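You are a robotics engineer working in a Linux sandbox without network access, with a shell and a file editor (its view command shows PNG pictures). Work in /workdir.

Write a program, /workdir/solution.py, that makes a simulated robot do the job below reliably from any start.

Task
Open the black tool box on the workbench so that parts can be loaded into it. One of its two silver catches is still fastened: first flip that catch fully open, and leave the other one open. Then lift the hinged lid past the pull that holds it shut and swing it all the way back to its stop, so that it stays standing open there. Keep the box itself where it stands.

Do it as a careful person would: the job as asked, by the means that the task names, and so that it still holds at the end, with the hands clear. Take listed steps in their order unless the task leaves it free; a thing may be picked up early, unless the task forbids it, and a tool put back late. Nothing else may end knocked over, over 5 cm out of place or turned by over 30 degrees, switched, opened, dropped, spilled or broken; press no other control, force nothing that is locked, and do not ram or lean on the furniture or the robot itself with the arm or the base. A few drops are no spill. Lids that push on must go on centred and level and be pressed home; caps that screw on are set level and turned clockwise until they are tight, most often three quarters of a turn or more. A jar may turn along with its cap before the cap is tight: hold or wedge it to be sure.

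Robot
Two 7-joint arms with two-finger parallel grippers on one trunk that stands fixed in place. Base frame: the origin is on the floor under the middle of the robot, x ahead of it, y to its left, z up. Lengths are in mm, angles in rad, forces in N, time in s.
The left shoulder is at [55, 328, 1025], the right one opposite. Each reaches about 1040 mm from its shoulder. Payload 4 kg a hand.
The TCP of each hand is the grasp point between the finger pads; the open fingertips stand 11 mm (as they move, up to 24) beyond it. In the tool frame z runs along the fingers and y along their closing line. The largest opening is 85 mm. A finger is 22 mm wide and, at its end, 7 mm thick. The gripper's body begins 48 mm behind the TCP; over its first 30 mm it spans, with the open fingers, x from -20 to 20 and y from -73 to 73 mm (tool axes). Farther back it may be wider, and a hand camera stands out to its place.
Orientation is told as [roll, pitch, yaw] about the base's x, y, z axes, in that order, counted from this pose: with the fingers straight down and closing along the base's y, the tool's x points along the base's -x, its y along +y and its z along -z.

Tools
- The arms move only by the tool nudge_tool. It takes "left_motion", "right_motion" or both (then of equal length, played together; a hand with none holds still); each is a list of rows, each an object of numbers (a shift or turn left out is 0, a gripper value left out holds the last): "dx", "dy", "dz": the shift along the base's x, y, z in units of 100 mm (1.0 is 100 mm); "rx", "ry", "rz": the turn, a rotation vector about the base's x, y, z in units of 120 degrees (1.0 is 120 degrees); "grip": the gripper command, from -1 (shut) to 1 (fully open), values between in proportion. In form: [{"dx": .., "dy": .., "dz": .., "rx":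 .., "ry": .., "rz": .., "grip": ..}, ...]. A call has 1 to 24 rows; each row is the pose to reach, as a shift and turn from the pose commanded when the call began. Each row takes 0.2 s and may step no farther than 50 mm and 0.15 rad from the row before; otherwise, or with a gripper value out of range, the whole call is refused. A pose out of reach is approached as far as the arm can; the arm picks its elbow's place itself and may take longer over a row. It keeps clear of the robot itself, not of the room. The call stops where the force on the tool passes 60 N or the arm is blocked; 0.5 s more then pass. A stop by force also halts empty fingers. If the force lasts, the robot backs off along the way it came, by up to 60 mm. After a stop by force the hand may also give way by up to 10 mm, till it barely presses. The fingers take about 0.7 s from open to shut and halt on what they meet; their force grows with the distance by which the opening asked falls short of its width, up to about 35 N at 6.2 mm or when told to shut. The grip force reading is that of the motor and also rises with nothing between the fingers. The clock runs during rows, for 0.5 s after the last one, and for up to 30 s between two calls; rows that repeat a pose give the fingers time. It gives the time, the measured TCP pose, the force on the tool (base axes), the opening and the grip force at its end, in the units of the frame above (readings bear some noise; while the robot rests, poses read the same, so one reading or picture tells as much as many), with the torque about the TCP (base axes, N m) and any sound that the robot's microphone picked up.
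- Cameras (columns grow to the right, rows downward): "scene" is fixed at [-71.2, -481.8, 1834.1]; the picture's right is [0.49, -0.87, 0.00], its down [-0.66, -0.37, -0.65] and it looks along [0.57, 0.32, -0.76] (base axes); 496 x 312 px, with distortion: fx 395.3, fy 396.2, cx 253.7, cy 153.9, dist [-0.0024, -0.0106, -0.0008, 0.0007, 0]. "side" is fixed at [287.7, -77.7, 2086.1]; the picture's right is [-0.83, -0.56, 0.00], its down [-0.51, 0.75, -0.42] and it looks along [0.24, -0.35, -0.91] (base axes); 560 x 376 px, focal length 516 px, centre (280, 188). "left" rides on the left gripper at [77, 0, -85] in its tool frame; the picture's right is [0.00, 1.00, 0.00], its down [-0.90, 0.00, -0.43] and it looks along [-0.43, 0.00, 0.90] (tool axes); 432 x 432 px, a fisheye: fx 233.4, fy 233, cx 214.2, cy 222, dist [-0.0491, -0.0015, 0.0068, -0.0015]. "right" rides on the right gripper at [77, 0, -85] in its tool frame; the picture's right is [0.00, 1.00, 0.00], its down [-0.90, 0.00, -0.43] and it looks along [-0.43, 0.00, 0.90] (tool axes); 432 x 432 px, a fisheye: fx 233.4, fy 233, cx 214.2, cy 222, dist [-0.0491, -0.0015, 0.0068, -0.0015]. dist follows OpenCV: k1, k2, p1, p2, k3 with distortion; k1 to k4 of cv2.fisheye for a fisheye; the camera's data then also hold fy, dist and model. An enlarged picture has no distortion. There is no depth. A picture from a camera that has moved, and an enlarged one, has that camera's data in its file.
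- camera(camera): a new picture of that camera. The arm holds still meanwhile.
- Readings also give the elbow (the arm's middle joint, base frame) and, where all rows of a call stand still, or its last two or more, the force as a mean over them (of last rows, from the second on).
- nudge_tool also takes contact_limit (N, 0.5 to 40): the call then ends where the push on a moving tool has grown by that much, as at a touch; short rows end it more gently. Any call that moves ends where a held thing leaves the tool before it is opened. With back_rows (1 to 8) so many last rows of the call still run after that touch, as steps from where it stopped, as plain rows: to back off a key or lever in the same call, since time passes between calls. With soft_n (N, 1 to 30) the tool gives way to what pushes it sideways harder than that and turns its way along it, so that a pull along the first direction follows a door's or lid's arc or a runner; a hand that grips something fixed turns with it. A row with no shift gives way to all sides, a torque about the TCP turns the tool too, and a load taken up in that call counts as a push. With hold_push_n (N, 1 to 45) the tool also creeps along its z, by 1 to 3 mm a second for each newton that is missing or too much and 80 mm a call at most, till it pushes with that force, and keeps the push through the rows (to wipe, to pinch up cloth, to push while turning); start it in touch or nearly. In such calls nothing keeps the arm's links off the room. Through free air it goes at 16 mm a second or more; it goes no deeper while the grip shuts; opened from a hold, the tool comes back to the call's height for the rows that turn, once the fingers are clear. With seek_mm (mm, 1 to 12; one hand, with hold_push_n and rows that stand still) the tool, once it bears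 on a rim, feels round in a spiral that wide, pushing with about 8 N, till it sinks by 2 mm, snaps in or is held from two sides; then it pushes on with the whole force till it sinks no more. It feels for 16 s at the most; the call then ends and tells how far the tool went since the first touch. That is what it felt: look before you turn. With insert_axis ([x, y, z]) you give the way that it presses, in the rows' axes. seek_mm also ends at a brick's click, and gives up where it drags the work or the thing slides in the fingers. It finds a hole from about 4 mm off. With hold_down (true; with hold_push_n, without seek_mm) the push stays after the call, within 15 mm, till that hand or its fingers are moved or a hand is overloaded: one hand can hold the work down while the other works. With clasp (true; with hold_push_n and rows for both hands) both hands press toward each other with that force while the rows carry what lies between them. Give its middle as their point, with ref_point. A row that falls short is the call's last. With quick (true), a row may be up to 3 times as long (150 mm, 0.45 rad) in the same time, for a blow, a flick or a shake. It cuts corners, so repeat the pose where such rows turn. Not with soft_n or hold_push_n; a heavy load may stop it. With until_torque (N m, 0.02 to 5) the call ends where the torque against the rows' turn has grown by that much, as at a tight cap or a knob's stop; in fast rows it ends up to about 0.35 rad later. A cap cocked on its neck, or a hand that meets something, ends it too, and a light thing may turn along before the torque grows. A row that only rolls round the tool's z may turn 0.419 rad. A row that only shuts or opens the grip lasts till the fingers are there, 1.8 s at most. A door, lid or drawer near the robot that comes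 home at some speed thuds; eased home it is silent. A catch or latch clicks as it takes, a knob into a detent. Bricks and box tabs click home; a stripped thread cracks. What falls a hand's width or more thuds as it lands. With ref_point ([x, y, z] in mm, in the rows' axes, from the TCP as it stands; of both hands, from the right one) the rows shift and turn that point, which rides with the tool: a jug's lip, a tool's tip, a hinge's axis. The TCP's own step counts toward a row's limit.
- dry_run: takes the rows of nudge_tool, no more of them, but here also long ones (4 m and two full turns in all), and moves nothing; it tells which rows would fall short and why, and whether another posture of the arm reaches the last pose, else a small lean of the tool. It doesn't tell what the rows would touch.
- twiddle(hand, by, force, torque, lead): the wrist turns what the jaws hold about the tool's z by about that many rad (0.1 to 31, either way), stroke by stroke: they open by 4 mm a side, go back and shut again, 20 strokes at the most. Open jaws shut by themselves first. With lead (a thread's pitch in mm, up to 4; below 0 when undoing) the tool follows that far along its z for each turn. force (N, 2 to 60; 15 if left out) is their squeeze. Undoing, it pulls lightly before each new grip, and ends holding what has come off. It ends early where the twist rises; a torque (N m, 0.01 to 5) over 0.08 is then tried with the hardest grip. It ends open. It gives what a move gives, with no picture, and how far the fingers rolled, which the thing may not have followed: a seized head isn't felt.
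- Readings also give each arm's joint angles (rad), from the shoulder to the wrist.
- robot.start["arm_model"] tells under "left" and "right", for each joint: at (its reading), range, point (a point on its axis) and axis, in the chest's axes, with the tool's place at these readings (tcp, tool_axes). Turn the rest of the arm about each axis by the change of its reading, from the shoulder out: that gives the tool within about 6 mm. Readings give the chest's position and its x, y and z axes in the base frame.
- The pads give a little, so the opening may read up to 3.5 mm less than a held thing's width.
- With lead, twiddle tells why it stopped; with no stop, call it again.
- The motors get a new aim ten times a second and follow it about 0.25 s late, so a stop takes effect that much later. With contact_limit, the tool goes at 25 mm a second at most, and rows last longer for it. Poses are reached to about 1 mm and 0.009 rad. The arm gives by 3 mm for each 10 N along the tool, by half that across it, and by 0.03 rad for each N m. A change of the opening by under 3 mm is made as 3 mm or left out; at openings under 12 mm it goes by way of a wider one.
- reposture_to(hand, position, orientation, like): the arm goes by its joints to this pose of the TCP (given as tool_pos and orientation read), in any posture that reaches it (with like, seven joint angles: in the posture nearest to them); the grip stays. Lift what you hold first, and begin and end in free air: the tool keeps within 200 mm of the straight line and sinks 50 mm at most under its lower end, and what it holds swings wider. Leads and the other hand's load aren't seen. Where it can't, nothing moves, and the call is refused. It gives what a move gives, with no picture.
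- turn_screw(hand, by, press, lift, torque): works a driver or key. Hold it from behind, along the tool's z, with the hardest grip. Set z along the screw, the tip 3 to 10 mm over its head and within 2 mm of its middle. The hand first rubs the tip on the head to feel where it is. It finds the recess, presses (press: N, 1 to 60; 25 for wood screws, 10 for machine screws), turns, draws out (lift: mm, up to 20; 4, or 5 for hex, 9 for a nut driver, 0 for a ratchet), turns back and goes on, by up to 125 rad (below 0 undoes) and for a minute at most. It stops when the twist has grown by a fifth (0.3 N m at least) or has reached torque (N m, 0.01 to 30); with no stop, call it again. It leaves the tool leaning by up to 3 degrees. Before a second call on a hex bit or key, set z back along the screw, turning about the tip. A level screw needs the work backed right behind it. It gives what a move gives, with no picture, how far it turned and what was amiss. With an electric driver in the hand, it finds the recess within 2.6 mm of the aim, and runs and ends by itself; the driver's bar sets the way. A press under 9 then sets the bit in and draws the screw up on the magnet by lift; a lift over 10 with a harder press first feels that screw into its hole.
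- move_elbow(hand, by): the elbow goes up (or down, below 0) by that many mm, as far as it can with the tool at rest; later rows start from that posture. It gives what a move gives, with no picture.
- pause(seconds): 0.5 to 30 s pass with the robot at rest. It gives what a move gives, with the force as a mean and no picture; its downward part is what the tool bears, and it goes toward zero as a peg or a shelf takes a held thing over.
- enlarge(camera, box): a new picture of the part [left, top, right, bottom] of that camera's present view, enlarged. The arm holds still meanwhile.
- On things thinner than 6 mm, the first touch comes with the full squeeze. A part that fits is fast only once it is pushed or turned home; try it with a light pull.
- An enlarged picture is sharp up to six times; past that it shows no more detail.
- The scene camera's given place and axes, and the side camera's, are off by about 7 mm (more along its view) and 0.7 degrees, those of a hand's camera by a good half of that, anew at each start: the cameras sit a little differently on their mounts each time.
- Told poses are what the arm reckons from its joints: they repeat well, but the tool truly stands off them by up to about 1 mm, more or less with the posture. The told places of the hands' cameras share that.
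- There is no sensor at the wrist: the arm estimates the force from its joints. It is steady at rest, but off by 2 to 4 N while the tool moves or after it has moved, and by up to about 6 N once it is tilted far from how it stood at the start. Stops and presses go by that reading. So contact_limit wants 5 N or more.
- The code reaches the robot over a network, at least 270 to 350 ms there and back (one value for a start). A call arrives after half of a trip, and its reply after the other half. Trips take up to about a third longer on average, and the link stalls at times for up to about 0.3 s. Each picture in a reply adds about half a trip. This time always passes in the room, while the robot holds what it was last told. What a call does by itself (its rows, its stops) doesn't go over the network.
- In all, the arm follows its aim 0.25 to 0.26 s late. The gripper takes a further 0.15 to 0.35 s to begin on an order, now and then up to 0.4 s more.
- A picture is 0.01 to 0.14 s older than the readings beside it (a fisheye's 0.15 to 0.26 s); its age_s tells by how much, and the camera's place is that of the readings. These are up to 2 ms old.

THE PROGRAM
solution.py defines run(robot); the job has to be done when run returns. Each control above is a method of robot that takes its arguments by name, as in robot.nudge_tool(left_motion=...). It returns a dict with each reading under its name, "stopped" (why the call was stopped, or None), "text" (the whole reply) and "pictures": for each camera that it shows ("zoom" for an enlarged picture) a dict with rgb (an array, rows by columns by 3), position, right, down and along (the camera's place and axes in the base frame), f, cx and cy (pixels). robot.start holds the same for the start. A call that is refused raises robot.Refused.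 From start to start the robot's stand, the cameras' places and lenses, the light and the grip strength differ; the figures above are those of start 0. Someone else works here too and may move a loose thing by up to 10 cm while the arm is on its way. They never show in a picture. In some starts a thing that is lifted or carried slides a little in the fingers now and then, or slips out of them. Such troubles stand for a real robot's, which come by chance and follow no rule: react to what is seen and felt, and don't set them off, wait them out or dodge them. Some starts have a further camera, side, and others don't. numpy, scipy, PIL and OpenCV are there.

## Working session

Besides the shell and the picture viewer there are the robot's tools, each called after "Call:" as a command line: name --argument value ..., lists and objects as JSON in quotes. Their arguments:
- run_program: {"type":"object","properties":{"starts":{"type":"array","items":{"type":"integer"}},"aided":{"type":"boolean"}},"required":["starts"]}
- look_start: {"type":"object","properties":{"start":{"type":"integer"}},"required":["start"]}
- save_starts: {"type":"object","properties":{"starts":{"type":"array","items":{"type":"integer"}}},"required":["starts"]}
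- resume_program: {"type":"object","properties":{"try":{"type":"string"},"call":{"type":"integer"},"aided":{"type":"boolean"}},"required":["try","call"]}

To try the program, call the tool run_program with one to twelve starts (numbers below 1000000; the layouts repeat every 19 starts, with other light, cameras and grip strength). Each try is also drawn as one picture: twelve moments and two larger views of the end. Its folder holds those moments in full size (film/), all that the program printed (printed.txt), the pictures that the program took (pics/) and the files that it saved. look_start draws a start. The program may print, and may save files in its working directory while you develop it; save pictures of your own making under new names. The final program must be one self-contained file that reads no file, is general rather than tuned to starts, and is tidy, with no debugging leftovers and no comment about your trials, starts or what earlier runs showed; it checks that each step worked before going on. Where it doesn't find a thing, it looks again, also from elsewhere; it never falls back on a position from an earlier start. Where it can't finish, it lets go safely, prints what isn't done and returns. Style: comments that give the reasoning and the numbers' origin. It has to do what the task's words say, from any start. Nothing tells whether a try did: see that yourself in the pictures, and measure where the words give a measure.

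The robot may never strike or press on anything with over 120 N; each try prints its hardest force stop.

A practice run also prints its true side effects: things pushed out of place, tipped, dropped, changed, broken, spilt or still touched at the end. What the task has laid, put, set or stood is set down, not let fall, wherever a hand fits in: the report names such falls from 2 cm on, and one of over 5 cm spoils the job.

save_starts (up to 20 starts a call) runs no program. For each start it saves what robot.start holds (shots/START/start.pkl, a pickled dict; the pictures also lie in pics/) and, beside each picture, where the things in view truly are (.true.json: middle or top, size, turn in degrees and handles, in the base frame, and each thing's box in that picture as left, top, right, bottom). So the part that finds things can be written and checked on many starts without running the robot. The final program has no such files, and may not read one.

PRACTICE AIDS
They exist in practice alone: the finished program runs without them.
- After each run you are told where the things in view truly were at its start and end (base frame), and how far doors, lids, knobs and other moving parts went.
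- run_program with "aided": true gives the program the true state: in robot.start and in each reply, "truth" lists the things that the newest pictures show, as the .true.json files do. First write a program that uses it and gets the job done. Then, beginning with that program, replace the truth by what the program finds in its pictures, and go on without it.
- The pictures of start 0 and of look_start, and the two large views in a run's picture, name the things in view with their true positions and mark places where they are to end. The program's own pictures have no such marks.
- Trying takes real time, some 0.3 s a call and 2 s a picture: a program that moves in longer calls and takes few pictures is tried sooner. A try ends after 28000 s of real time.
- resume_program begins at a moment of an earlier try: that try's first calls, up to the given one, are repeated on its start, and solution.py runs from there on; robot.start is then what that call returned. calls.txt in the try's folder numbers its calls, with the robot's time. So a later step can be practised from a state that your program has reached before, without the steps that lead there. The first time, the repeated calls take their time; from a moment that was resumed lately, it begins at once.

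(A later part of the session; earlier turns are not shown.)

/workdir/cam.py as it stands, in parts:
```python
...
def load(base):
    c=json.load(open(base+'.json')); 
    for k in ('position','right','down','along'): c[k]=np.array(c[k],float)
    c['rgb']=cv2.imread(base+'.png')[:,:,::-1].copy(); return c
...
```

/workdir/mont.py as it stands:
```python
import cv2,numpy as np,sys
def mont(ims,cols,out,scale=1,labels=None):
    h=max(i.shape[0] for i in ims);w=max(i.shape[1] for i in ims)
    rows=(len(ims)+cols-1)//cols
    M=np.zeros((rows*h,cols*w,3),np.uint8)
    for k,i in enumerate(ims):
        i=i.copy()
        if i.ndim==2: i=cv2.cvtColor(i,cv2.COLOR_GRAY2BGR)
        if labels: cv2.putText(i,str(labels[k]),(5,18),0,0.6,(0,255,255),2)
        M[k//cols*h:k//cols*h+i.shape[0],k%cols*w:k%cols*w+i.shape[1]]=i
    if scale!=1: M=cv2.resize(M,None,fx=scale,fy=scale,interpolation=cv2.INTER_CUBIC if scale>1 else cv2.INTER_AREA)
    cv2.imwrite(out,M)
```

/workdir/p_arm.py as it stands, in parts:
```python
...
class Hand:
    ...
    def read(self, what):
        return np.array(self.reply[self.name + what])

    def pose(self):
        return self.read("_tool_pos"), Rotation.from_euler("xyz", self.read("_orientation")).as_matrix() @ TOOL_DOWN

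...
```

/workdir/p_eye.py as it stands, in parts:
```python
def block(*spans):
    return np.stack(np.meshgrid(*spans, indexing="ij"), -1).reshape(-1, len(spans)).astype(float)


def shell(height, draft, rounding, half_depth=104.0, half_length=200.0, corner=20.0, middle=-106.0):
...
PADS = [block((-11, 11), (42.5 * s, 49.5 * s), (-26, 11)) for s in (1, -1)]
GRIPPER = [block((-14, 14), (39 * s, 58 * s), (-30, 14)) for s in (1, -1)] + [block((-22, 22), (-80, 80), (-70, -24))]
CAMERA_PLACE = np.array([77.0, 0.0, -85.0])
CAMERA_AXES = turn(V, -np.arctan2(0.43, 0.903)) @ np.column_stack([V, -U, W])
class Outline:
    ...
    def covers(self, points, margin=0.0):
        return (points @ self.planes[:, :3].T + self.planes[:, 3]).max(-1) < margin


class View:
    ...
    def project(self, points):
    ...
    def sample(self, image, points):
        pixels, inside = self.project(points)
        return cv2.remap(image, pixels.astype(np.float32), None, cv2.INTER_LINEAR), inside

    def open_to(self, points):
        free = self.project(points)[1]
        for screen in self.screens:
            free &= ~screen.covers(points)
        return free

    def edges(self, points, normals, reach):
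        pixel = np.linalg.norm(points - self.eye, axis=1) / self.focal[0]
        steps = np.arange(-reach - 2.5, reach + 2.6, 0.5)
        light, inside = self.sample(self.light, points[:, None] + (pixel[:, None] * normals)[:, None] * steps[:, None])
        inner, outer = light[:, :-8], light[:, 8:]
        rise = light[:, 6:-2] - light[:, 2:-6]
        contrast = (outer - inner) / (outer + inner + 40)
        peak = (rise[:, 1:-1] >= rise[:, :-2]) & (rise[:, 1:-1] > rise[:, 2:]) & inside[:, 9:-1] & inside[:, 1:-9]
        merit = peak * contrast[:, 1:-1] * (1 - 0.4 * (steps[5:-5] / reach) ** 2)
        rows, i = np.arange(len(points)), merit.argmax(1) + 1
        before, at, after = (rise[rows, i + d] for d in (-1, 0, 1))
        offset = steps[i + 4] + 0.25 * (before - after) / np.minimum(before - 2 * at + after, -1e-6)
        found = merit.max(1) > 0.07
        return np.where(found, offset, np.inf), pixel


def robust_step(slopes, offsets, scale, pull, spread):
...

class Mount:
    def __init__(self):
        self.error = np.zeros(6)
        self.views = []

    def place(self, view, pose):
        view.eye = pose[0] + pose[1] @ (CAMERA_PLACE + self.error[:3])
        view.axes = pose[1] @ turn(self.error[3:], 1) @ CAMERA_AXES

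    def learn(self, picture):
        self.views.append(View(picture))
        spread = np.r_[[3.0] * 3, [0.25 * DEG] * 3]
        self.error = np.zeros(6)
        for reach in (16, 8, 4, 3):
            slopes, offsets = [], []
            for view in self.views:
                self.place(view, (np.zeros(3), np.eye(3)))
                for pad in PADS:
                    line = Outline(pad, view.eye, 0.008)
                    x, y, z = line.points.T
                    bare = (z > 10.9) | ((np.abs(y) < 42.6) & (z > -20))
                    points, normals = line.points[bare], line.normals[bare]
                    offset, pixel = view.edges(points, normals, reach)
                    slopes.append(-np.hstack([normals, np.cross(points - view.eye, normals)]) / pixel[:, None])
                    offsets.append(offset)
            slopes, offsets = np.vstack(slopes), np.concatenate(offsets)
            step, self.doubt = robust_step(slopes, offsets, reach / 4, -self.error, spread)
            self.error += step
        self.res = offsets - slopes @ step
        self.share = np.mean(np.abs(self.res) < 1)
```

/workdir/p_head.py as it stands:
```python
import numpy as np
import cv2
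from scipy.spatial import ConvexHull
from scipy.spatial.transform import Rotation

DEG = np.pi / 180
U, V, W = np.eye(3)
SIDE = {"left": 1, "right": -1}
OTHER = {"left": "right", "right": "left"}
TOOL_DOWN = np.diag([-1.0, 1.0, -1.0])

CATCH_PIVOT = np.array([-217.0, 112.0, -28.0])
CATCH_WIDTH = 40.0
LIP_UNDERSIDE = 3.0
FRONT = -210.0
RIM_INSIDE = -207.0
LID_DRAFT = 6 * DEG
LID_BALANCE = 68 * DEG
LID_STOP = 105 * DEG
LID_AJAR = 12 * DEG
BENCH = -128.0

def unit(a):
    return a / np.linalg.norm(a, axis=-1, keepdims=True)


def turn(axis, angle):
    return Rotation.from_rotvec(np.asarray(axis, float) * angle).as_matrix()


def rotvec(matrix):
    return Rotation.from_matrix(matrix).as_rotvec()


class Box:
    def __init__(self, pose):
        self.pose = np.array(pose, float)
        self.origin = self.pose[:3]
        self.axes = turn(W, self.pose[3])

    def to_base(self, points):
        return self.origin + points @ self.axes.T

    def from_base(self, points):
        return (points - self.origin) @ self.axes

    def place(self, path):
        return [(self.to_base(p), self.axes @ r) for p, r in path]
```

```bash
cd /workdir && python3 - <<'E'
s=open('p_eye.py').read()
i=s.index('class Mount:')
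s=s[:i]+'''class Mount:
    def __init__(self):
        self.error = np.zeros(6)
        self.brightest = None
        self.share = 0.0

    def place(self, view, pose):
        view.eye = pose[0] + pose[1] @ (CAMERA_PLACE + self.error[:3])
        view.axes = pose[1] @ turn(self.error[3:], 1) @ CAMERA_AXES
        view.screens = [Outline(pose[0] + part @ pose[1].T, view.eye) for part in GRIPPER]

    def learn(self, picture):
        view = View(picture)
        if self.brightest is not None:
            view.light = np.maximum(view.light, self.brightest)
        self.brightest = view.light
        lines = [Outline(pad, CAMERA_PLACE, 0.008) for pad in PADS]
        points, normals = np.vstack([l.points for l in lines]), np.vstack([l.normals for l in lines])
        bare = (points[:, 2] > 10.9) | ((np.abs(points[:, 1]) < 42.6) & (points[:, 2] > -20))
        points, normals = points[bare], normals[bare]
        view.eye, view.axes = CAMERA_PLACE, CAMERA_AXES
        shifts = block(np.arange(-9, 9.1), np.arange(-9, 9.1), np.arange(-13.5, 14, 1.5))
        merit = view.contrast(points - shifts[:, None], normals, 1.0).mean(1)
        self.error = np.r_[shifts[merit.argmax()], 0, 0, 0]
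        for reach in (3, 2):
            self.place(view, (np.zeros(3), np.eye(3)))
            offsets, pixel = view.edges(points, normals, reach)
            slopes = -np.hstack([normals, np.cross(points - view.eye, normals)]) / pixel[:, None]
            step, _ = robust_step(slopes, offsets, 0.7, -self.error, np.r_[[3.0] * 3, [0.25 * DEG] * 3])
            self.error += step
        self.share = np.mean(np.abs(offsets - slopes @ step) < 1)
        self.merit = merit.max()
'''
s=s.replace('''    def edges(self''','''    def contrast(self, points, normals, step):
        (inner, a), (outer, b) = (self.sample(self.light, points + s * step * normals) for s in (-1, 1))
        return a * b * np.clip((outer - inner) / (outer + inner + 40), -0.3, 0.3)

    def edges(self''')
open('p_eye.py','w').write(s)
E
cat > f2.py <<'E'
exec(open('p_head.py').read()+open('p_eye.py').read())
import pickle,time
np.set_printoptions(precision=2,suppress=True,linewidth=200)
for s in range(19):
    st=pickle.load(open(f'shots/{s}/start.pkl','rb'))
    o=''
    for h in SIDE:
        t=time.time();m=Mount(); m.learn(st['pictures'][h])
        o+=f'{s} {h} {m.error[:3]} {m.share:.2f} {m.merit:.2f} {time.time()-t:.2f}s'.ljust(60)
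    print(o)
for s in range(3):
    D=pickle.load(open(f'runs/008_start{s}/dump.pkl','rb'))
    for h in SIDE:
        M=Mount(); M.learn(D[0]['reply']['pictures'][h])
        for d in D:
            if d['cam']==h and d['tag'] not in('ajar',):
                m=Mount(); m.learn(d['reply']['pictures'][h]); M.learn(d['reply']['pictures'][h])
                print(s,h,d['tag'].ljust(16),m.error[:3],round(m.share,2),round(m.merit,2),'   ',M.error[:3],M.error[3:]/DEG,round(M.share,2),round(M.merit,2))
E
python3 f2.py
```

```text
0 left [-3.45  0.77 -0.51] 0.78 0.26 0.34s                  0 right [ 0.23 -1.12  3.96] 0.67 0.23 0.24s                 
1 left [-2.88  2.34  0.11] 0.83 0.29 0.23s                  1 right [-3.54 -1.04 -0.28] 0.66 0.19 0.22s                 
2 left [-2.43 -2.49 -1.03] 0.59 0.29 0.24s                  2 right [ 0.02 -1.69  6.62] 0.51 0.21 0.23s                 
3 left [ 2.8  -2.96  2.54] 0.83 0.28 0.22s                  3 right [-0.42  1.07  0.14] 0.71 0.22 0.23s                 
4 left [-9.05  3.43 10.1 ] 0.80 0.29 0.20s                  4 right [-0.7   3.14  2.64] 0.54 0.21 0.21s                 
5 left [-0.04  3.48  7.56] 0.81 0.29 0.32s                  5 right [-1.86 -1.76  1.14] 0.67 0.22 0.24s                 
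6 left [-3.91 -0.09  5.58] 0.71 0.26 0.26s                  6 right [-0.93  2.01 -1.85] 0.78 0.22 0.25s                 
7 left [-0.44  0.72  0.85] 0.66 0.29 0.27s                  7 right [-1.64 -0.48  5.7 ] 0.59 0.18 0.25s                 
8 left [ 2.3  -0.08  6.  ] 0.73 0.29 0.24s                  8 right [-2.05  0.4  -0.11] 0.57 0.21 0.21s                 
9 left [-1.52  4.85 -1.44] 0.72 0.29 0.27s                  9 right [ 4.02 -5.33 -0.38] 0.60 0.19 0.24s                 
10 left [-2.29 -0.46  9.09] 0.83 0.28 0.26s                 10 right [ 0.42 -0.7   2.84] 0.62 0.21 0.26s                
11 left [-2.91 -0.2   1.62] 0.85 0.30 0.26s                 11 right [-0.01  1.51  0.15] 0.62 0.18 0.26s                
12 left [ 3.1  -0.16  1.5 ] 0.69 0.28 0.25s                 12 right [1.84 8.87 7.4 ] 0.57 0.21 0.25s                   
13 left [-1.36 -5.5   7.49] 0.77 0.25 0.27s                 13 right [2.46 1.31 4.29] 0.51 0.19 0.25s                   
14 left [ 1.11  0.62 -0.02] 0.84 0.29 0.26s                 14 right [4.03 0.95 0.5 ] 0.53 0.20 0.26s                   
15 left [ 1.95 -0.31 -1.07] 0.66 0.30 0.26s                 15 right [-1.04  1.56 -1.58] 0.65 0.21 0.26s                
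16 left [ 3.43  1.94 -0.68] 0.66 0.30 0.26s                 16 right [-3.63  3.35 10.17] 0.57 0.22 0.26s                
17 left [ 1.38 -1.18 -3.3 ] 0.85 0.29 0.28s                 17 right [2.74 4.58 3.14] 0.57 0.20 0.25s                   
18 left [-2.8   1.66  0.16] 0.67 0.29 0.26s                 18 right [ 0.8   0.39 -1.38] 0.55 0.21 0.26s                
0 left lip_far          [-3.37  0.76 -0.69] 0.83 0.24     [-3.32  0.7   2.41] [-0.03 -0.   -0.04] 0.69 0.29
0 left lip_mid          [-3.36  0.79 -0.27] 0.76 0.23     [-3.25  0.74  2.33] [-0.02 -0.   -0.04] 0.69 0.29
0 left lip_near         [-3.23  0.65  0.9 ] 0.51 0.19     [-3.25  0.75  2.33] [-0.02 -0.   -0.04] 0.69 0.29
0 left taken            [-3.37  0.73  0.65] 0.72 0.29     [-3.24  0.74  2.31] [-0.02 -0.   -0.04] 0.69 0.29
0 left balance          [-3.33  0.71  1.19] 0.62 0.29     [-3.24  0.75  2.33] [-0.02 -0.   -0.04] 0.69 0.29
0 left end              [-3.32  0.7   1.29] 0.62 0.29     [-3.24  0.75  2.34] [-0.02 -0.   -0.04] 0.69 0.29
0 right catch_far        [ 1.64 -1.83 -0.85] 0.54 0.18     [ 0.23 -1.13  2.21] [0.02 0.02 0.02] 0.64 0.21
0 right catch_mid        [ 1.67 -1.84  1.87] 0.54 0.2     [ 0.14 -1.16  0.45] [ 0.04 -0.01 -0.  ] 0.86 0.25
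0 right catch_near       [ 0.08 -1.09  0.41] 0.73 0.23     [ 0.13 -1.15  0.47] [ 0.03 -0.01 -0.01] 0.86 0.26
0 right catch_clear      [ 0.15 -1.13  0.42] 0.82 0.27     [ 0.11 -1.14  0.43] [ 0.05 -0.01 -0.02] 0.86 0.28
0 right catch_after_mid  [ 1.82 -1.89  1.77] 0.6 0.21     [ 0.11 -1.14  0.43] [ 0.05 -0.01 -0.02] 0.86 0.28
0 right catch_after_far  [ 3.51 -2.86 -3.36] 0.53 0.19     [ 0.11 -1.14  0.43] [ 0.05 -0.01 -0.02] 0.86 0.28
0 right lid_far          [ 1.48 -0.48  1.75] 0.56 0.2     [ 0.12 -1.14  0.43] [ 0.05 -0.01 -0.01] 0.85 0.28
0 right lid_near_shut    [ 0.23 -0.99  3.41] 0.54 0.16     [ 0.22 -1.17  0.35] [ 0.04 -0.01 -0.01] 0.82 0.28
0 right ajar_near        [ 0.21 -1.    3.45] 0.52 0.16     [ 0.22 -1.17  0.35] [ 0.04 -0.01 -0.01] 0.82 0.28
0 right taken            [-3.07 -2.49  4.06] 0.48 0.17     [ 0.14 -1.1   0.29] [-0.   -0.    0.02] 0.83 0.28
0 right balance          [ 0.06 -1.17  0.83] 0.74 0.24     [ 0.14 -1.1   0.29] [-0.   -0.    0.02] 0.83 0.28
0 right astride          [ 1.81 -0.34  1.9 ] 0.48 0.16     [ 0.14 -1.1   0.28] [-0.01 -0.    0.02] 0.83 0.28
0 right end              [ 0.04 -1.03  2.66] 0.52 0.2     [ 0.14 -1.1   0.28] [-0.   -0.    0.03] 0.83 0.28
1 left lid_far          [-0.92  1.62  1.34] 0.53 0.19     [-2.84  2.33  0.09] [ 0.02 -0.02 -0.06] 0.83 0.28
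1 left lid_near_shut    [ 0.61  0.89 -3.06] 0.55 0.17     [-2.84  2.33  0.08] [ 0.02 -0.02 -0.07] 0.83 0.28
1 left ajar_near        [ 2.92 -0.04 -4.6 ] 0.45 0.18     [-2.84  2.33  0.08] [ 0.02 -0.02 -0.07] 0.83 0.28
1 left taken            [ 0.25  1.04 -0.41] 0.37 0.16     [-2.84  2.33  0.08] [ 0.02 -0.02 -0.07] 0.83 0.28
1 left balance          [-0.77  1.57 -1.79] 0.45 0.16     [-2.84  2.33  0.08] [ 0.02 -0.02 -0.07] 0.83 0.28
1 left astride          [-0.92  1.67 -1.59] 0.43 0.14     [-2.83  2.3   0.24] [ 0.03 -0.02 -0.08] 0.84 0.27
1 left end              [ 1.06  0.7  -1.52] 0.35 0.15     [-2.78  2.28  0.29] [ 0.03 -0.01 -0.08] 0.84 0.27
1 right catch_far        [-3.59 -1.18 -0.05] 0.76 0.22     [-3.66 -1.12 -0.19] [-0.03 -0.05  0.05] 0.84 0.29
1 right catch_mid        [-3.71 -1.1  -0.2 ] 0.78 0.25     [-3.67 -1.11 -0.14] [-0.03 -0.05  0.06] 0.84 0.29
1 right catch_near       [-3.72 -1.14 -0.07] 0.84 0.28     [-3.74 -1.14 -0.11] [-0.05 -0.05  0.07] 0.84 0.29
1 right catch_clear      [-3.83 -1.15 -0.01] 0.82 0.24     [-3.74 -1.18 -0.08] [-0.04 -0.04  0.06] 0.83 0.29
1 right catch_after_mid  [-3.77 -1.11 -0.05] 0.79 0.25     [-3.75 -1.17 -0.08] [-0.06 -0.05  0.07] 0.82 0.29
1 right catch_after_far  [-3.55 -1.25  0.29] 0.78 0.22     [-3.75 -1.17 -0.07] [-0.06 -0.05  0.07] 0.83 0.29
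1 right lip_far          [-3.76 -1.11 -0.2 ] 0.77 0.24     [-3.76 -1.17 -0.03] [-0.06 -0.04  0.07] 0.83 0.29
1 right lip_mid          [-3.75 -1.14 -0.21] 0.84 0.24     [-3.76 -1.17 -0.03] [-0.06 -0.04  0.07] 0.83 0.29
1 right lip_near         [-3.77 -1.19 -0.15] 0.7 0.18     [-3.76 -1.17 -0.03] [-0.06 -0.04  0.07] 0.83 0.29
1 right taken            [-3.89 -1.15 -0.05] 0.83 0.25     [-3.8  -1.17 -0.07] [-0.05 -0.05  0.07] 0.83 0.29
1 right balance          [-3.86 -1.15 -0.01] 0.83 0.25     [-3.8  -1.17 -0.05] [-0.06 -0.04  0.07] 0.83 0.29
1 right end              [-3.88 -1.16 -0.02] 0.83 0.26     [-3.83 -1.17 -0.06] [-0.06 -0.04  0.07] 0.83 0.29
2 left lid_far          [-3.5  -3.07 -2.73] 0.76 0.2     [-3.18 -2.85 -1.43] [-0.06 -0.04  0.13] 0.77 0.29
2 left lid_near_shut    [ 0.24 -4.98 -4.78] 0.5 0.17     [-3.28 -2.9  -1.58] [-0.05 -0.04  0.12] 0.74 0.28
2 left ajar_near        [  5.12  -7.48 -12.14] 0.7 0.19     [-3.28 -2.9  -1.58] [-0.05 -0.04  0.12] 0.74 0.28
2 left taken            [-1.27 -4.3  -3.01] 0.36 0.16     [-3.28 -2.9  -1.56] [-0.05 -0.04  0.12] 0.76 0.28
2 left balance          [-1.72 -3.9  -3.41] 0.45 0.15     [-3.29 -2.91 -1.57] [-0.05 -0.04  0.12] 0.74 0.28
2 left astride          [-3.8  -2.91 -2.19] 0.41 0.14     [-3.45 -3.04 -2.51] [ 0.01 -0.05  0.03] 0.84 0.27
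2 left end              [-3.78 -2.81 -2.22] 0.41 0.15     [-3.44 -3.04 -2.49] [ 0.01 -0.05  0.03] 0.84 0.27
2 right catch_far        [-0.98 -2.27  5.18] 0.82 0.23     [-0.97 -2.21  5.41] [ 0.11  0.02 -0.05] 0.84 0.27
2 right catch_mid        [-1.09 -2.26  5.17] 0.82 0.26     [-1.08 -2.27  5.14] [ 0.14  0.02 -0.07] 0.81 0.27
2 right catch_near       [-1.05 -2.26  5.  ] 0.8 0.25     [-1.1  -2.25  5.15] [ 0.15  0.02 -0.07] 0.83 0.27
2 right catch_clear      [-0.94 -2.33  4.91] 0.8 0.2     [-1.11 -2.25  5.15] [ 0.15  0.02 -0.07] 0.82 0.27
2 right catch_after_mid  [-0.98 -2.27  4.93] 0.82 0.26     [-1.11 -2.25  5.15] [ 0.15  0.02 -0.07] 0.82 0.27
2 right catch_after_far  [-0.91 -2.24  4.99] 0.84 0.23     [-1.11 -2.25  5.15] [ 0.15  0.02 -0.07] 0.82 0.27
2 right lip_far          [-0.95 -2.19  4.29] 0.64 0.19     [-1.1  -2.25  5.16] [ 0.15  0.02 -0.07] 0.83 0.28
2 right lip_mid          [-0.98 -2.29  4.91] 0.82 0.24     [-1.1  -2.25  5.16] [ 0.15  0.02 -0.07] 0.83 0.28
2 right lip_near         [-0.97 -2.26  4.71] 0.81 0.21     [-1.1  -2.25  5.16] [ 0.15  0.02 -0.07] 0.83 0.28
2 right taken            [-1.21 -2.3   5.34] 0.8 0.24     [-1.14 -2.27  5.17] [ 0.14  0.03 -0.07] 0.81 0.28
2 right balance          [-1.22 -2.28  5.35] 0.8 0.25     [-1.16 -2.29  5.13] [ 0.15  0.02 -0.08] 0.82 0.28
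2 right end              [-1.22 -2.29  5.31] 0.8 0.24     [-1.17 -2.29  5.12] [ 0.15  0.02 -0.08] 0.82 0.28
```

```bash
cd /workdir && python3 - <<'E'
s=open('p_eye.py').read()
s=s.replace("return a * b * np.clip((outer - inner) / (outer + inner + 40), -0.3, 0.3)","return a * b * (outer - inner) / (np.abs(outer - inner) + 60)")
s=s.replace("shifts = block(np.arange(-9, 9.1), np.arange(-9, 9.1), np.arange(-13.5, 14, 1.5))","shifts = block(np.arange(-12, 12.1), np.arange(-12, 12.1), np.arange(-15, 15.1, 1.5))")
s=s.replace("normals, 1.0).mean(1)","normals, 0.7).mean(1)").replace("for reach in (3, 2):","for reach in (5, 3, 2):").replace("robust_step(slopes, offsets, 0.7, -self.error","robust_step(slopes, offsets, reach / 3, -self.error")
open('p_eye.py','w').write(s)
E
python3 f2.py | awk 'NR<20 || NR%3==0'
```

```text
0 left [-3.45  0.79 -0.55] 0.76 0.55 0.52s                  0 right [ 0.16 -1.16  0.49] 0.73 0.49 0.35s                 
1 left [-2.87  2.34  0.1 ] 0.82 0.64 0.40s                  1 right [-3.59 -1.05 -0.35] 0.65 0.36 0.49s                 
2 left [-3.56 -3.03 -2.65] 0.83 0.62 0.45s                  2 right [-1.1  -2.22  5.15] 0.64 0.40 0.74s                 
3 left [ 2.8  -2.97  2.51] 0.82 0.53 0.41s                  3 right [-0.42  1.07  0.14] 0.71 0.46 0.43s                 
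4 left [-8.98  3.41 10.16] 0.80 0.60 0.37s                  4 right [-0.83  3.13  2.65] 0.51 0.38 0.52s                 
5 left [-0.03  3.48  7.59] 0.80 0.64 0.45s                  5 right [-1.87 -1.78  1.04] 0.67 0.47 0.43s                 
6 left [-3.97  0.03  4.79] 0.80 0.54 0.44s                  6 right [-0.93  2.   -1.88] 0.79 0.47 0.44s                 
7 left [-0.47  0.69 -2.59] 0.83 0.63 0.56s                  7 right [-1.47 -0.28  4.12] 0.45 0.36 0.34s                 
8 left [ 2.29 -0.21  5.23] 0.81 0.64 0.35s                  8 right [-2.06  0.38 -0.17] 0.57 0.46 0.45s                 
9 left [-1.61  5.01 -3.11] 0.82 0.60 0.44s                  9 right [ 3.42 -5.53 -0.44] 0.53 0.33 0.50s                 
10 left [-2.29 -0.46  9.12] 0.83 0.61 0.46s                 10 right [ 0.43 -0.71  2.77] 0.63 0.43 0.43s                
11 left [-2.91 -0.18  1.13] 0.83 0.66 0.46s                 11 right [-0.04  1.5   0.18] 0.62 0.34 0.46s                
12 left [ 3.05 -0.04  0.79] 0.72 0.54 0.45s                 12 right [0.52 8.21 5.83] 0.60 0.36 0.46s                   
13 left [-1.42 -5.3   6.4 ] 0.66 0.53 0.45s                 13 right [0.79 0.67 3.47] 0.55 0.40 0.46s                   
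14 left [ 1.11  0.61 -0.07] 0.84 0.64 0.50s                 14 right [ 2.68  0.33 -1.18] 0.61 0.39 0.45s                
15 left [ 1.99 -0.26 -4.93] 0.83 0.58 0.48s                 15 right [-1.47  1.37 -1.86] 0.66 0.41 0.48s                
16 left [ 3.45  1.95 -4.53] 0.84 0.63 0.51s                 16 right [-2.25  2.51  8.4 ] 0.46 0.38 0.48s                
17 left [ 1.39 -1.21 -3.39] 0.84 0.61 0.46s                 17 right [1.79 4.36 2.99] 0.57 0.37 0.46s                   
18 left [-2.82  1.67 -3.31] 0.83 0.61 0.37s                 18 right [ 0.76  0.38 -1.36] 0.54 0.39 0.39s                
0 left lip_mid          [-3.36  0.79 -0.44] 0.74 0.48     [-3.36  0.84 -0.71] [-0.08 -0.04  0.03] 0.81 0.67
0 left balance          [-3.4   0.79 -0.65] 0.82 0.62     [-3.34  0.84 -0.71] [-0.09 -0.04  0.03] 0.8 0.67
0 right catch_mid        [ 1.7  -1.84  1.8 ] 0.55 0.41     [ 0.14 -1.17  0.43] [ 0.04 -0.02 -0.02] 0.87 0.55
0 right catch_after_mid  [ 1.81 -1.88  1.77] 0.59 0.41     [ 0.12 -1.14  0.42] [ 0.05 -0.01 -0.02] 0.85 0.63
0 right lid_near_shut    [ 4.26  0.79 -3.43] 0.49 0.36     [ 0.23 -1.18  0.34] [ 0.04 -0.01 -0.01] 0.82 0.65
0 right balance          [ 0.07 -1.13  0.63] 0.76 0.52     [ 0.14 -1.11  0.27] [-0.01 -0.    0.03] 0.83 0.66
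1 left lid_far          [-2.52  2.33 -0.02] 0.69 0.37     [-2.84  2.32  0.08] [ 0.02 -0.02 -0.06] 0.82 0.64
1 left taken            [ 0.05  1.15 -2.59] 0.45 0.34     [-2.84  2.32  0.08] [ 0.02 -0.02 -0.06] 0.82 0.64
1 left end              [-0.01  1.19 -2.64] 0.45 0.32     [-2.84  2.32  0.09] [ 0.02 -0.02 -0.06] 0.82 0.63
1 right catch_near       [-3.72 -1.14 -0.11] 0.84 0.57     [-3.73 -1.14 -0.13] [-0.04 -0.05  0.06] 0.84 0.61
1 right catch_after_far  [-3.71 -1.16 -0.1 ] 0.76 0.41     [-3.75 -1.18 -0.07] [-0.05 -0.05  0.06] 0.82 0.62
1 right lip_near         [-3.77 -1.19 -0.08] 0.7 0.34     [-3.76 -1.18 -0.08] [-0.05 -0.05  0.06] 0.82 0.62
1 right end              [-3.88 -1.15 -0.03] 0.83 0.55     [-3.85 -1.18 -0.12] [-0.04 -0.05  0.06] 0.82 0.63
2 left ajar_near        [ 1.5  -5.64 -6.71] 0.4 0.36     [-3.47 -3.07 -2.69] [ 0.04 -0.06  0.  ] 0.83 0.61
2 left astride          [-3.82 -2.91 -2.22] 0.41 0.28     [-3.48 -3.07 -2.71] [ 0.05 -0.06 -0.  ] 0.84 0.6
2 right catch_mid        [-1.11 -2.25  5.15] 0.82 0.55     [-1.09 -2.26  5.13] [ 0.15  0.02 -0.08] 0.82 0.58
2 right catch_after_mid  [-0.99 -2.27  4.96] 0.81 0.54     [-1.12 -2.25  5.11] [ 0.15  0.02 -0.08] 0.8 0.61
2 right lip_mid          [-0.98 -2.28  4.96] 0.83 0.41     [-1.11 -2.25  5.1 ] [ 0.15  0.02 -0.08] 0.8 0.61
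2 right balance          [-1.21 -2.28  5.29] 0.77 0.53     [-1.17 -2.27  5.09] [ 0.15  0.02 -0.08] 0.79 0.61
```

```bash
cd /workdir && cat > dl.py <<'E'
import pickle,glob
np.set_printoptions(precision=2,suppress=True,linewidth=200)
from mont import mont
def things(r):
    t = r['truth']
    if isinstance(t, dict): t = t.get('things', t)
    return {x['name']: x for x in t}
def tstate(r):
    T=things(r)
    if 'tool box lid' not in T: return None
    L = T['tool box lid']; a = L['axis']
    return np.array([*L['pivot'], np.arctan2(-a[0], a[1]), L['now']*DEG])
def implied(pic):
    A=np.column_stack([pic[k] for k in ('right','down','along')]); R=Rotation.from_matrix(A@CAMERA_AXES.T).as_matrix()
    return np.array(pic['position'])-R@CAMERA_PLACE,R
def loadrun(path,skip=('ajar',)):
    D=pickle.load(open(path+'/dump.pkl','rb')); out=[]
    for h in SIDE:
        M=Mount(); M.learn(D[0]['reply']['pictures'][h])
        ds=[d for d in D if d['cam']==h and not (d['tag'] in skip and h==[e['cam'] for e in D if e['tag']=='lip_mid'][0])]
        for d in ds[:4]: M.learn(d['reply']['pictures'][h])
        for d in ds:
            pic=d['reply']['pictures'][h]; v=View(pic); M.place(v,implied(pic))
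            out.append(dict(view=v,tag=d['tag'],hand=h,truth=tstate(d['reply']),run=path,pic=pic,pose=d.get('pose'),mount=M.error.copy(),T=things(d['reply'])))
    return out
def draw(v,pts,good=None,S=2):
    im=cv2.resize(np.clip(v.rgb,0,255).astype(np.uint8)[:,:,::-1],None,fx=S,fy=S,interpolation=cv2.INTER_CUBIC); im=(255*(im/255.)**.7).astype(np.uint8)
    uv=(v.project(pts)[0]+.5)*S-.5
    for k,p in enumerate(uv): cv2.circle(im,(int(p[0]*16),int(p[1]*16)),20,(0,255,0) if good is None or good[k] else (0,0,255),-1,cv2.LINE_AA,4)
    return im
E
cat > f3.py <<'E'
exec(open('p_head.py').read()+open('p_eye.py').read()+open('dl.py').read())
import os
if not os.path.exists('data.pkl'):
    pickle.dump(sum([loadrun(p) for p in sorted(glob.glob('runs/008_*'))],[]),open('data.pkl','wb'))
data=pickle.load(open('data.pkl','rb'))
names='bh bdraft bround bdepth blen bcorner bmid lh ldraft lround ldepth llen lcorner lmid'.split()
P=np.array([-125,5,8,104,200,20,-106, 57,6,15,104,200,20,-106.])
def solids(P,st):
    b=Box(st[:4]); mk=lambda p: shell(p[0],p[1]*DEG,*p[2:])
    return [b.to_base(mk(P[:7])), b.to_base(mk(P[7:])@turn(V,st[4]).T)]
use=[d for d in data if d['truth'] is not None and d['tag'] not in ('astride','ajar_near')]
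for reach in (10,6,4,3,3):
    J=[];O=[];ims=[]
    for d in use:
        v=d['view']; S=solids(P,d['truth']); L=[Outline(s,v.eye) for s in S]
        dS=[solids(P+e*.2,d['truth']) for e in np.eye(len(P))]
        allp=[];good=[]
        for k in (0,1):
            ok=v.open_to(L[k].points)&~L[1-k].covers(L[k].points,2)
            p,n=L[k].points[ok],L[k].normals[ok]
            if not len(p): continue
            off,px=v.edges(p,n,reach)
            h0=(n@S[k].T).max(1)
            J.append(np.stack([((n@s[k].T).max(1)-h0)/.2/px for s in dS],1)); O.append(off); allp.append(p); good.append(np.abs(off)<1.2)
        if allp: ims.append(draw(v,np.vstack(allp),np.concatenate(good)))
    J=np.vstack(J);O=np.concatenate(O)
    step,sd=robust_step(J,O,reach/3,np.zeros(len(P)),np.full(len(P),5.))
    P+=step; print(reach,np.mean(np.abs(O)<1),dict(zip(names,P.round(1))))
print(sd)
pickle.dump(ims,open('v/ims.pkl','wb'))
k=[i for i,d in enumerate(use) if d['run'].endswith('1') and d['tag'] in('catch_far','catch_near','lip_mid','lid_far','balance','end')]
mont([ims[i] for i in k[:6]],3,'v/a.png',.75)
E
python3 f3.py
```

```text
10 0.4252418645558487 {'bh': np.float64(-131.7), 'bdraft': np.float64(5.7), 'bround': np.float64(3.8), 'bdepth': np.float64(103.3), 'blen': np.float64(199.7), 'bcorner': np.float64(16.3), 'bmid': np.float64(-107.0), 'lh': np.float64(56.0), 'ldraft': np.float64(5.2), 'lround': np.float64(11.1), 'ldepth': np.float64(103.6), 'llen': np.float64(199.9), 'lcorner': np.float64(16.3), 'lmid': np.float64(-106.5)}
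6 0.4982905040255873 {'bh': np.float64(-133.3), 'bdraft': np.float64(6.0), 'bround': np.float64(3.5), 'bdepth': np.float64(103.4), 'blen': np.float64(200.2), 'bcorner': np.float64(15.5), 'bmid': np.float64(-107.0), 'lh': np.float64(55.8), 'ldraft': np.float64(5.2), 'lround': np.float64(9.9), 'ldepth': np.float64(103.2), 'llen': np.float64(199.5), 'lcorner': np.float64(15.0), 'lmid': np.float64(-106.6)}
4 0.5080325704225352 {'bh': np.float64(-134.0), 'bdraft': np.float64(6.1), 'bround': np.float64(4.5), 'bdepth': np.float64(103.4), 'blen': np.float64(200.5), 'bcorner': np.float64(15.4), 'bmid': np.float64(-107.0), 'lh': np.float64(56.1), 'ldraft': np.float64(5.2), 'lround': np.float64(10.1), 'ldepth': np.float64(103.1), 'llen': np.float64(199.4), 'lcorner': np.float64(14.8), 'lmid': np.float64(-106.7)}
3 0.5143734913320167 {'bh': np.float64(-134.0), 'bdraft': np.float64(6.0), 'bround': np.float64(6.2), 'bdepth': np.float64(103.4), 'blen': np.float64(200.5), 'bcorner': np.float64(16.4), 'bmid': np.float64(-107.0), 'lh': np.float64(57.0), 'ldraft': np.float64(5.1), 'lround': np.float64(12.1), 'ldepth': np.float64(103.2), 'llen': np.float64(199.4), 'lcorner': np.float64(15.0), 'lmid': np.float64(-106.7)}
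3 0.52324431256182 {'bh': np.float64(-134.6), 'bdraft': np.float64(6.0), 'bround': np.float64(7.3), 'bdepth': np.float64(103.4), 'blen': np.float64(200.5), 'bcorner': np.float64(15.7), 'bmid': np.float64(-106.9), 'lh': np.float64(57.6), 'ldraft': np.float64(4.9), 'lround': np.float64(13.4), 'ldepth': np.float64(103.2), 'llen': np.float64(199.3), 'lcorner': np.float64(15.2), 'lmid': np.float64(-106.8)}
[2.65 0.16 4.04 0.2  0.28 1.1  0.18 0.28 0.39 0.97 0.25 0.24 0.99 0.14]
```

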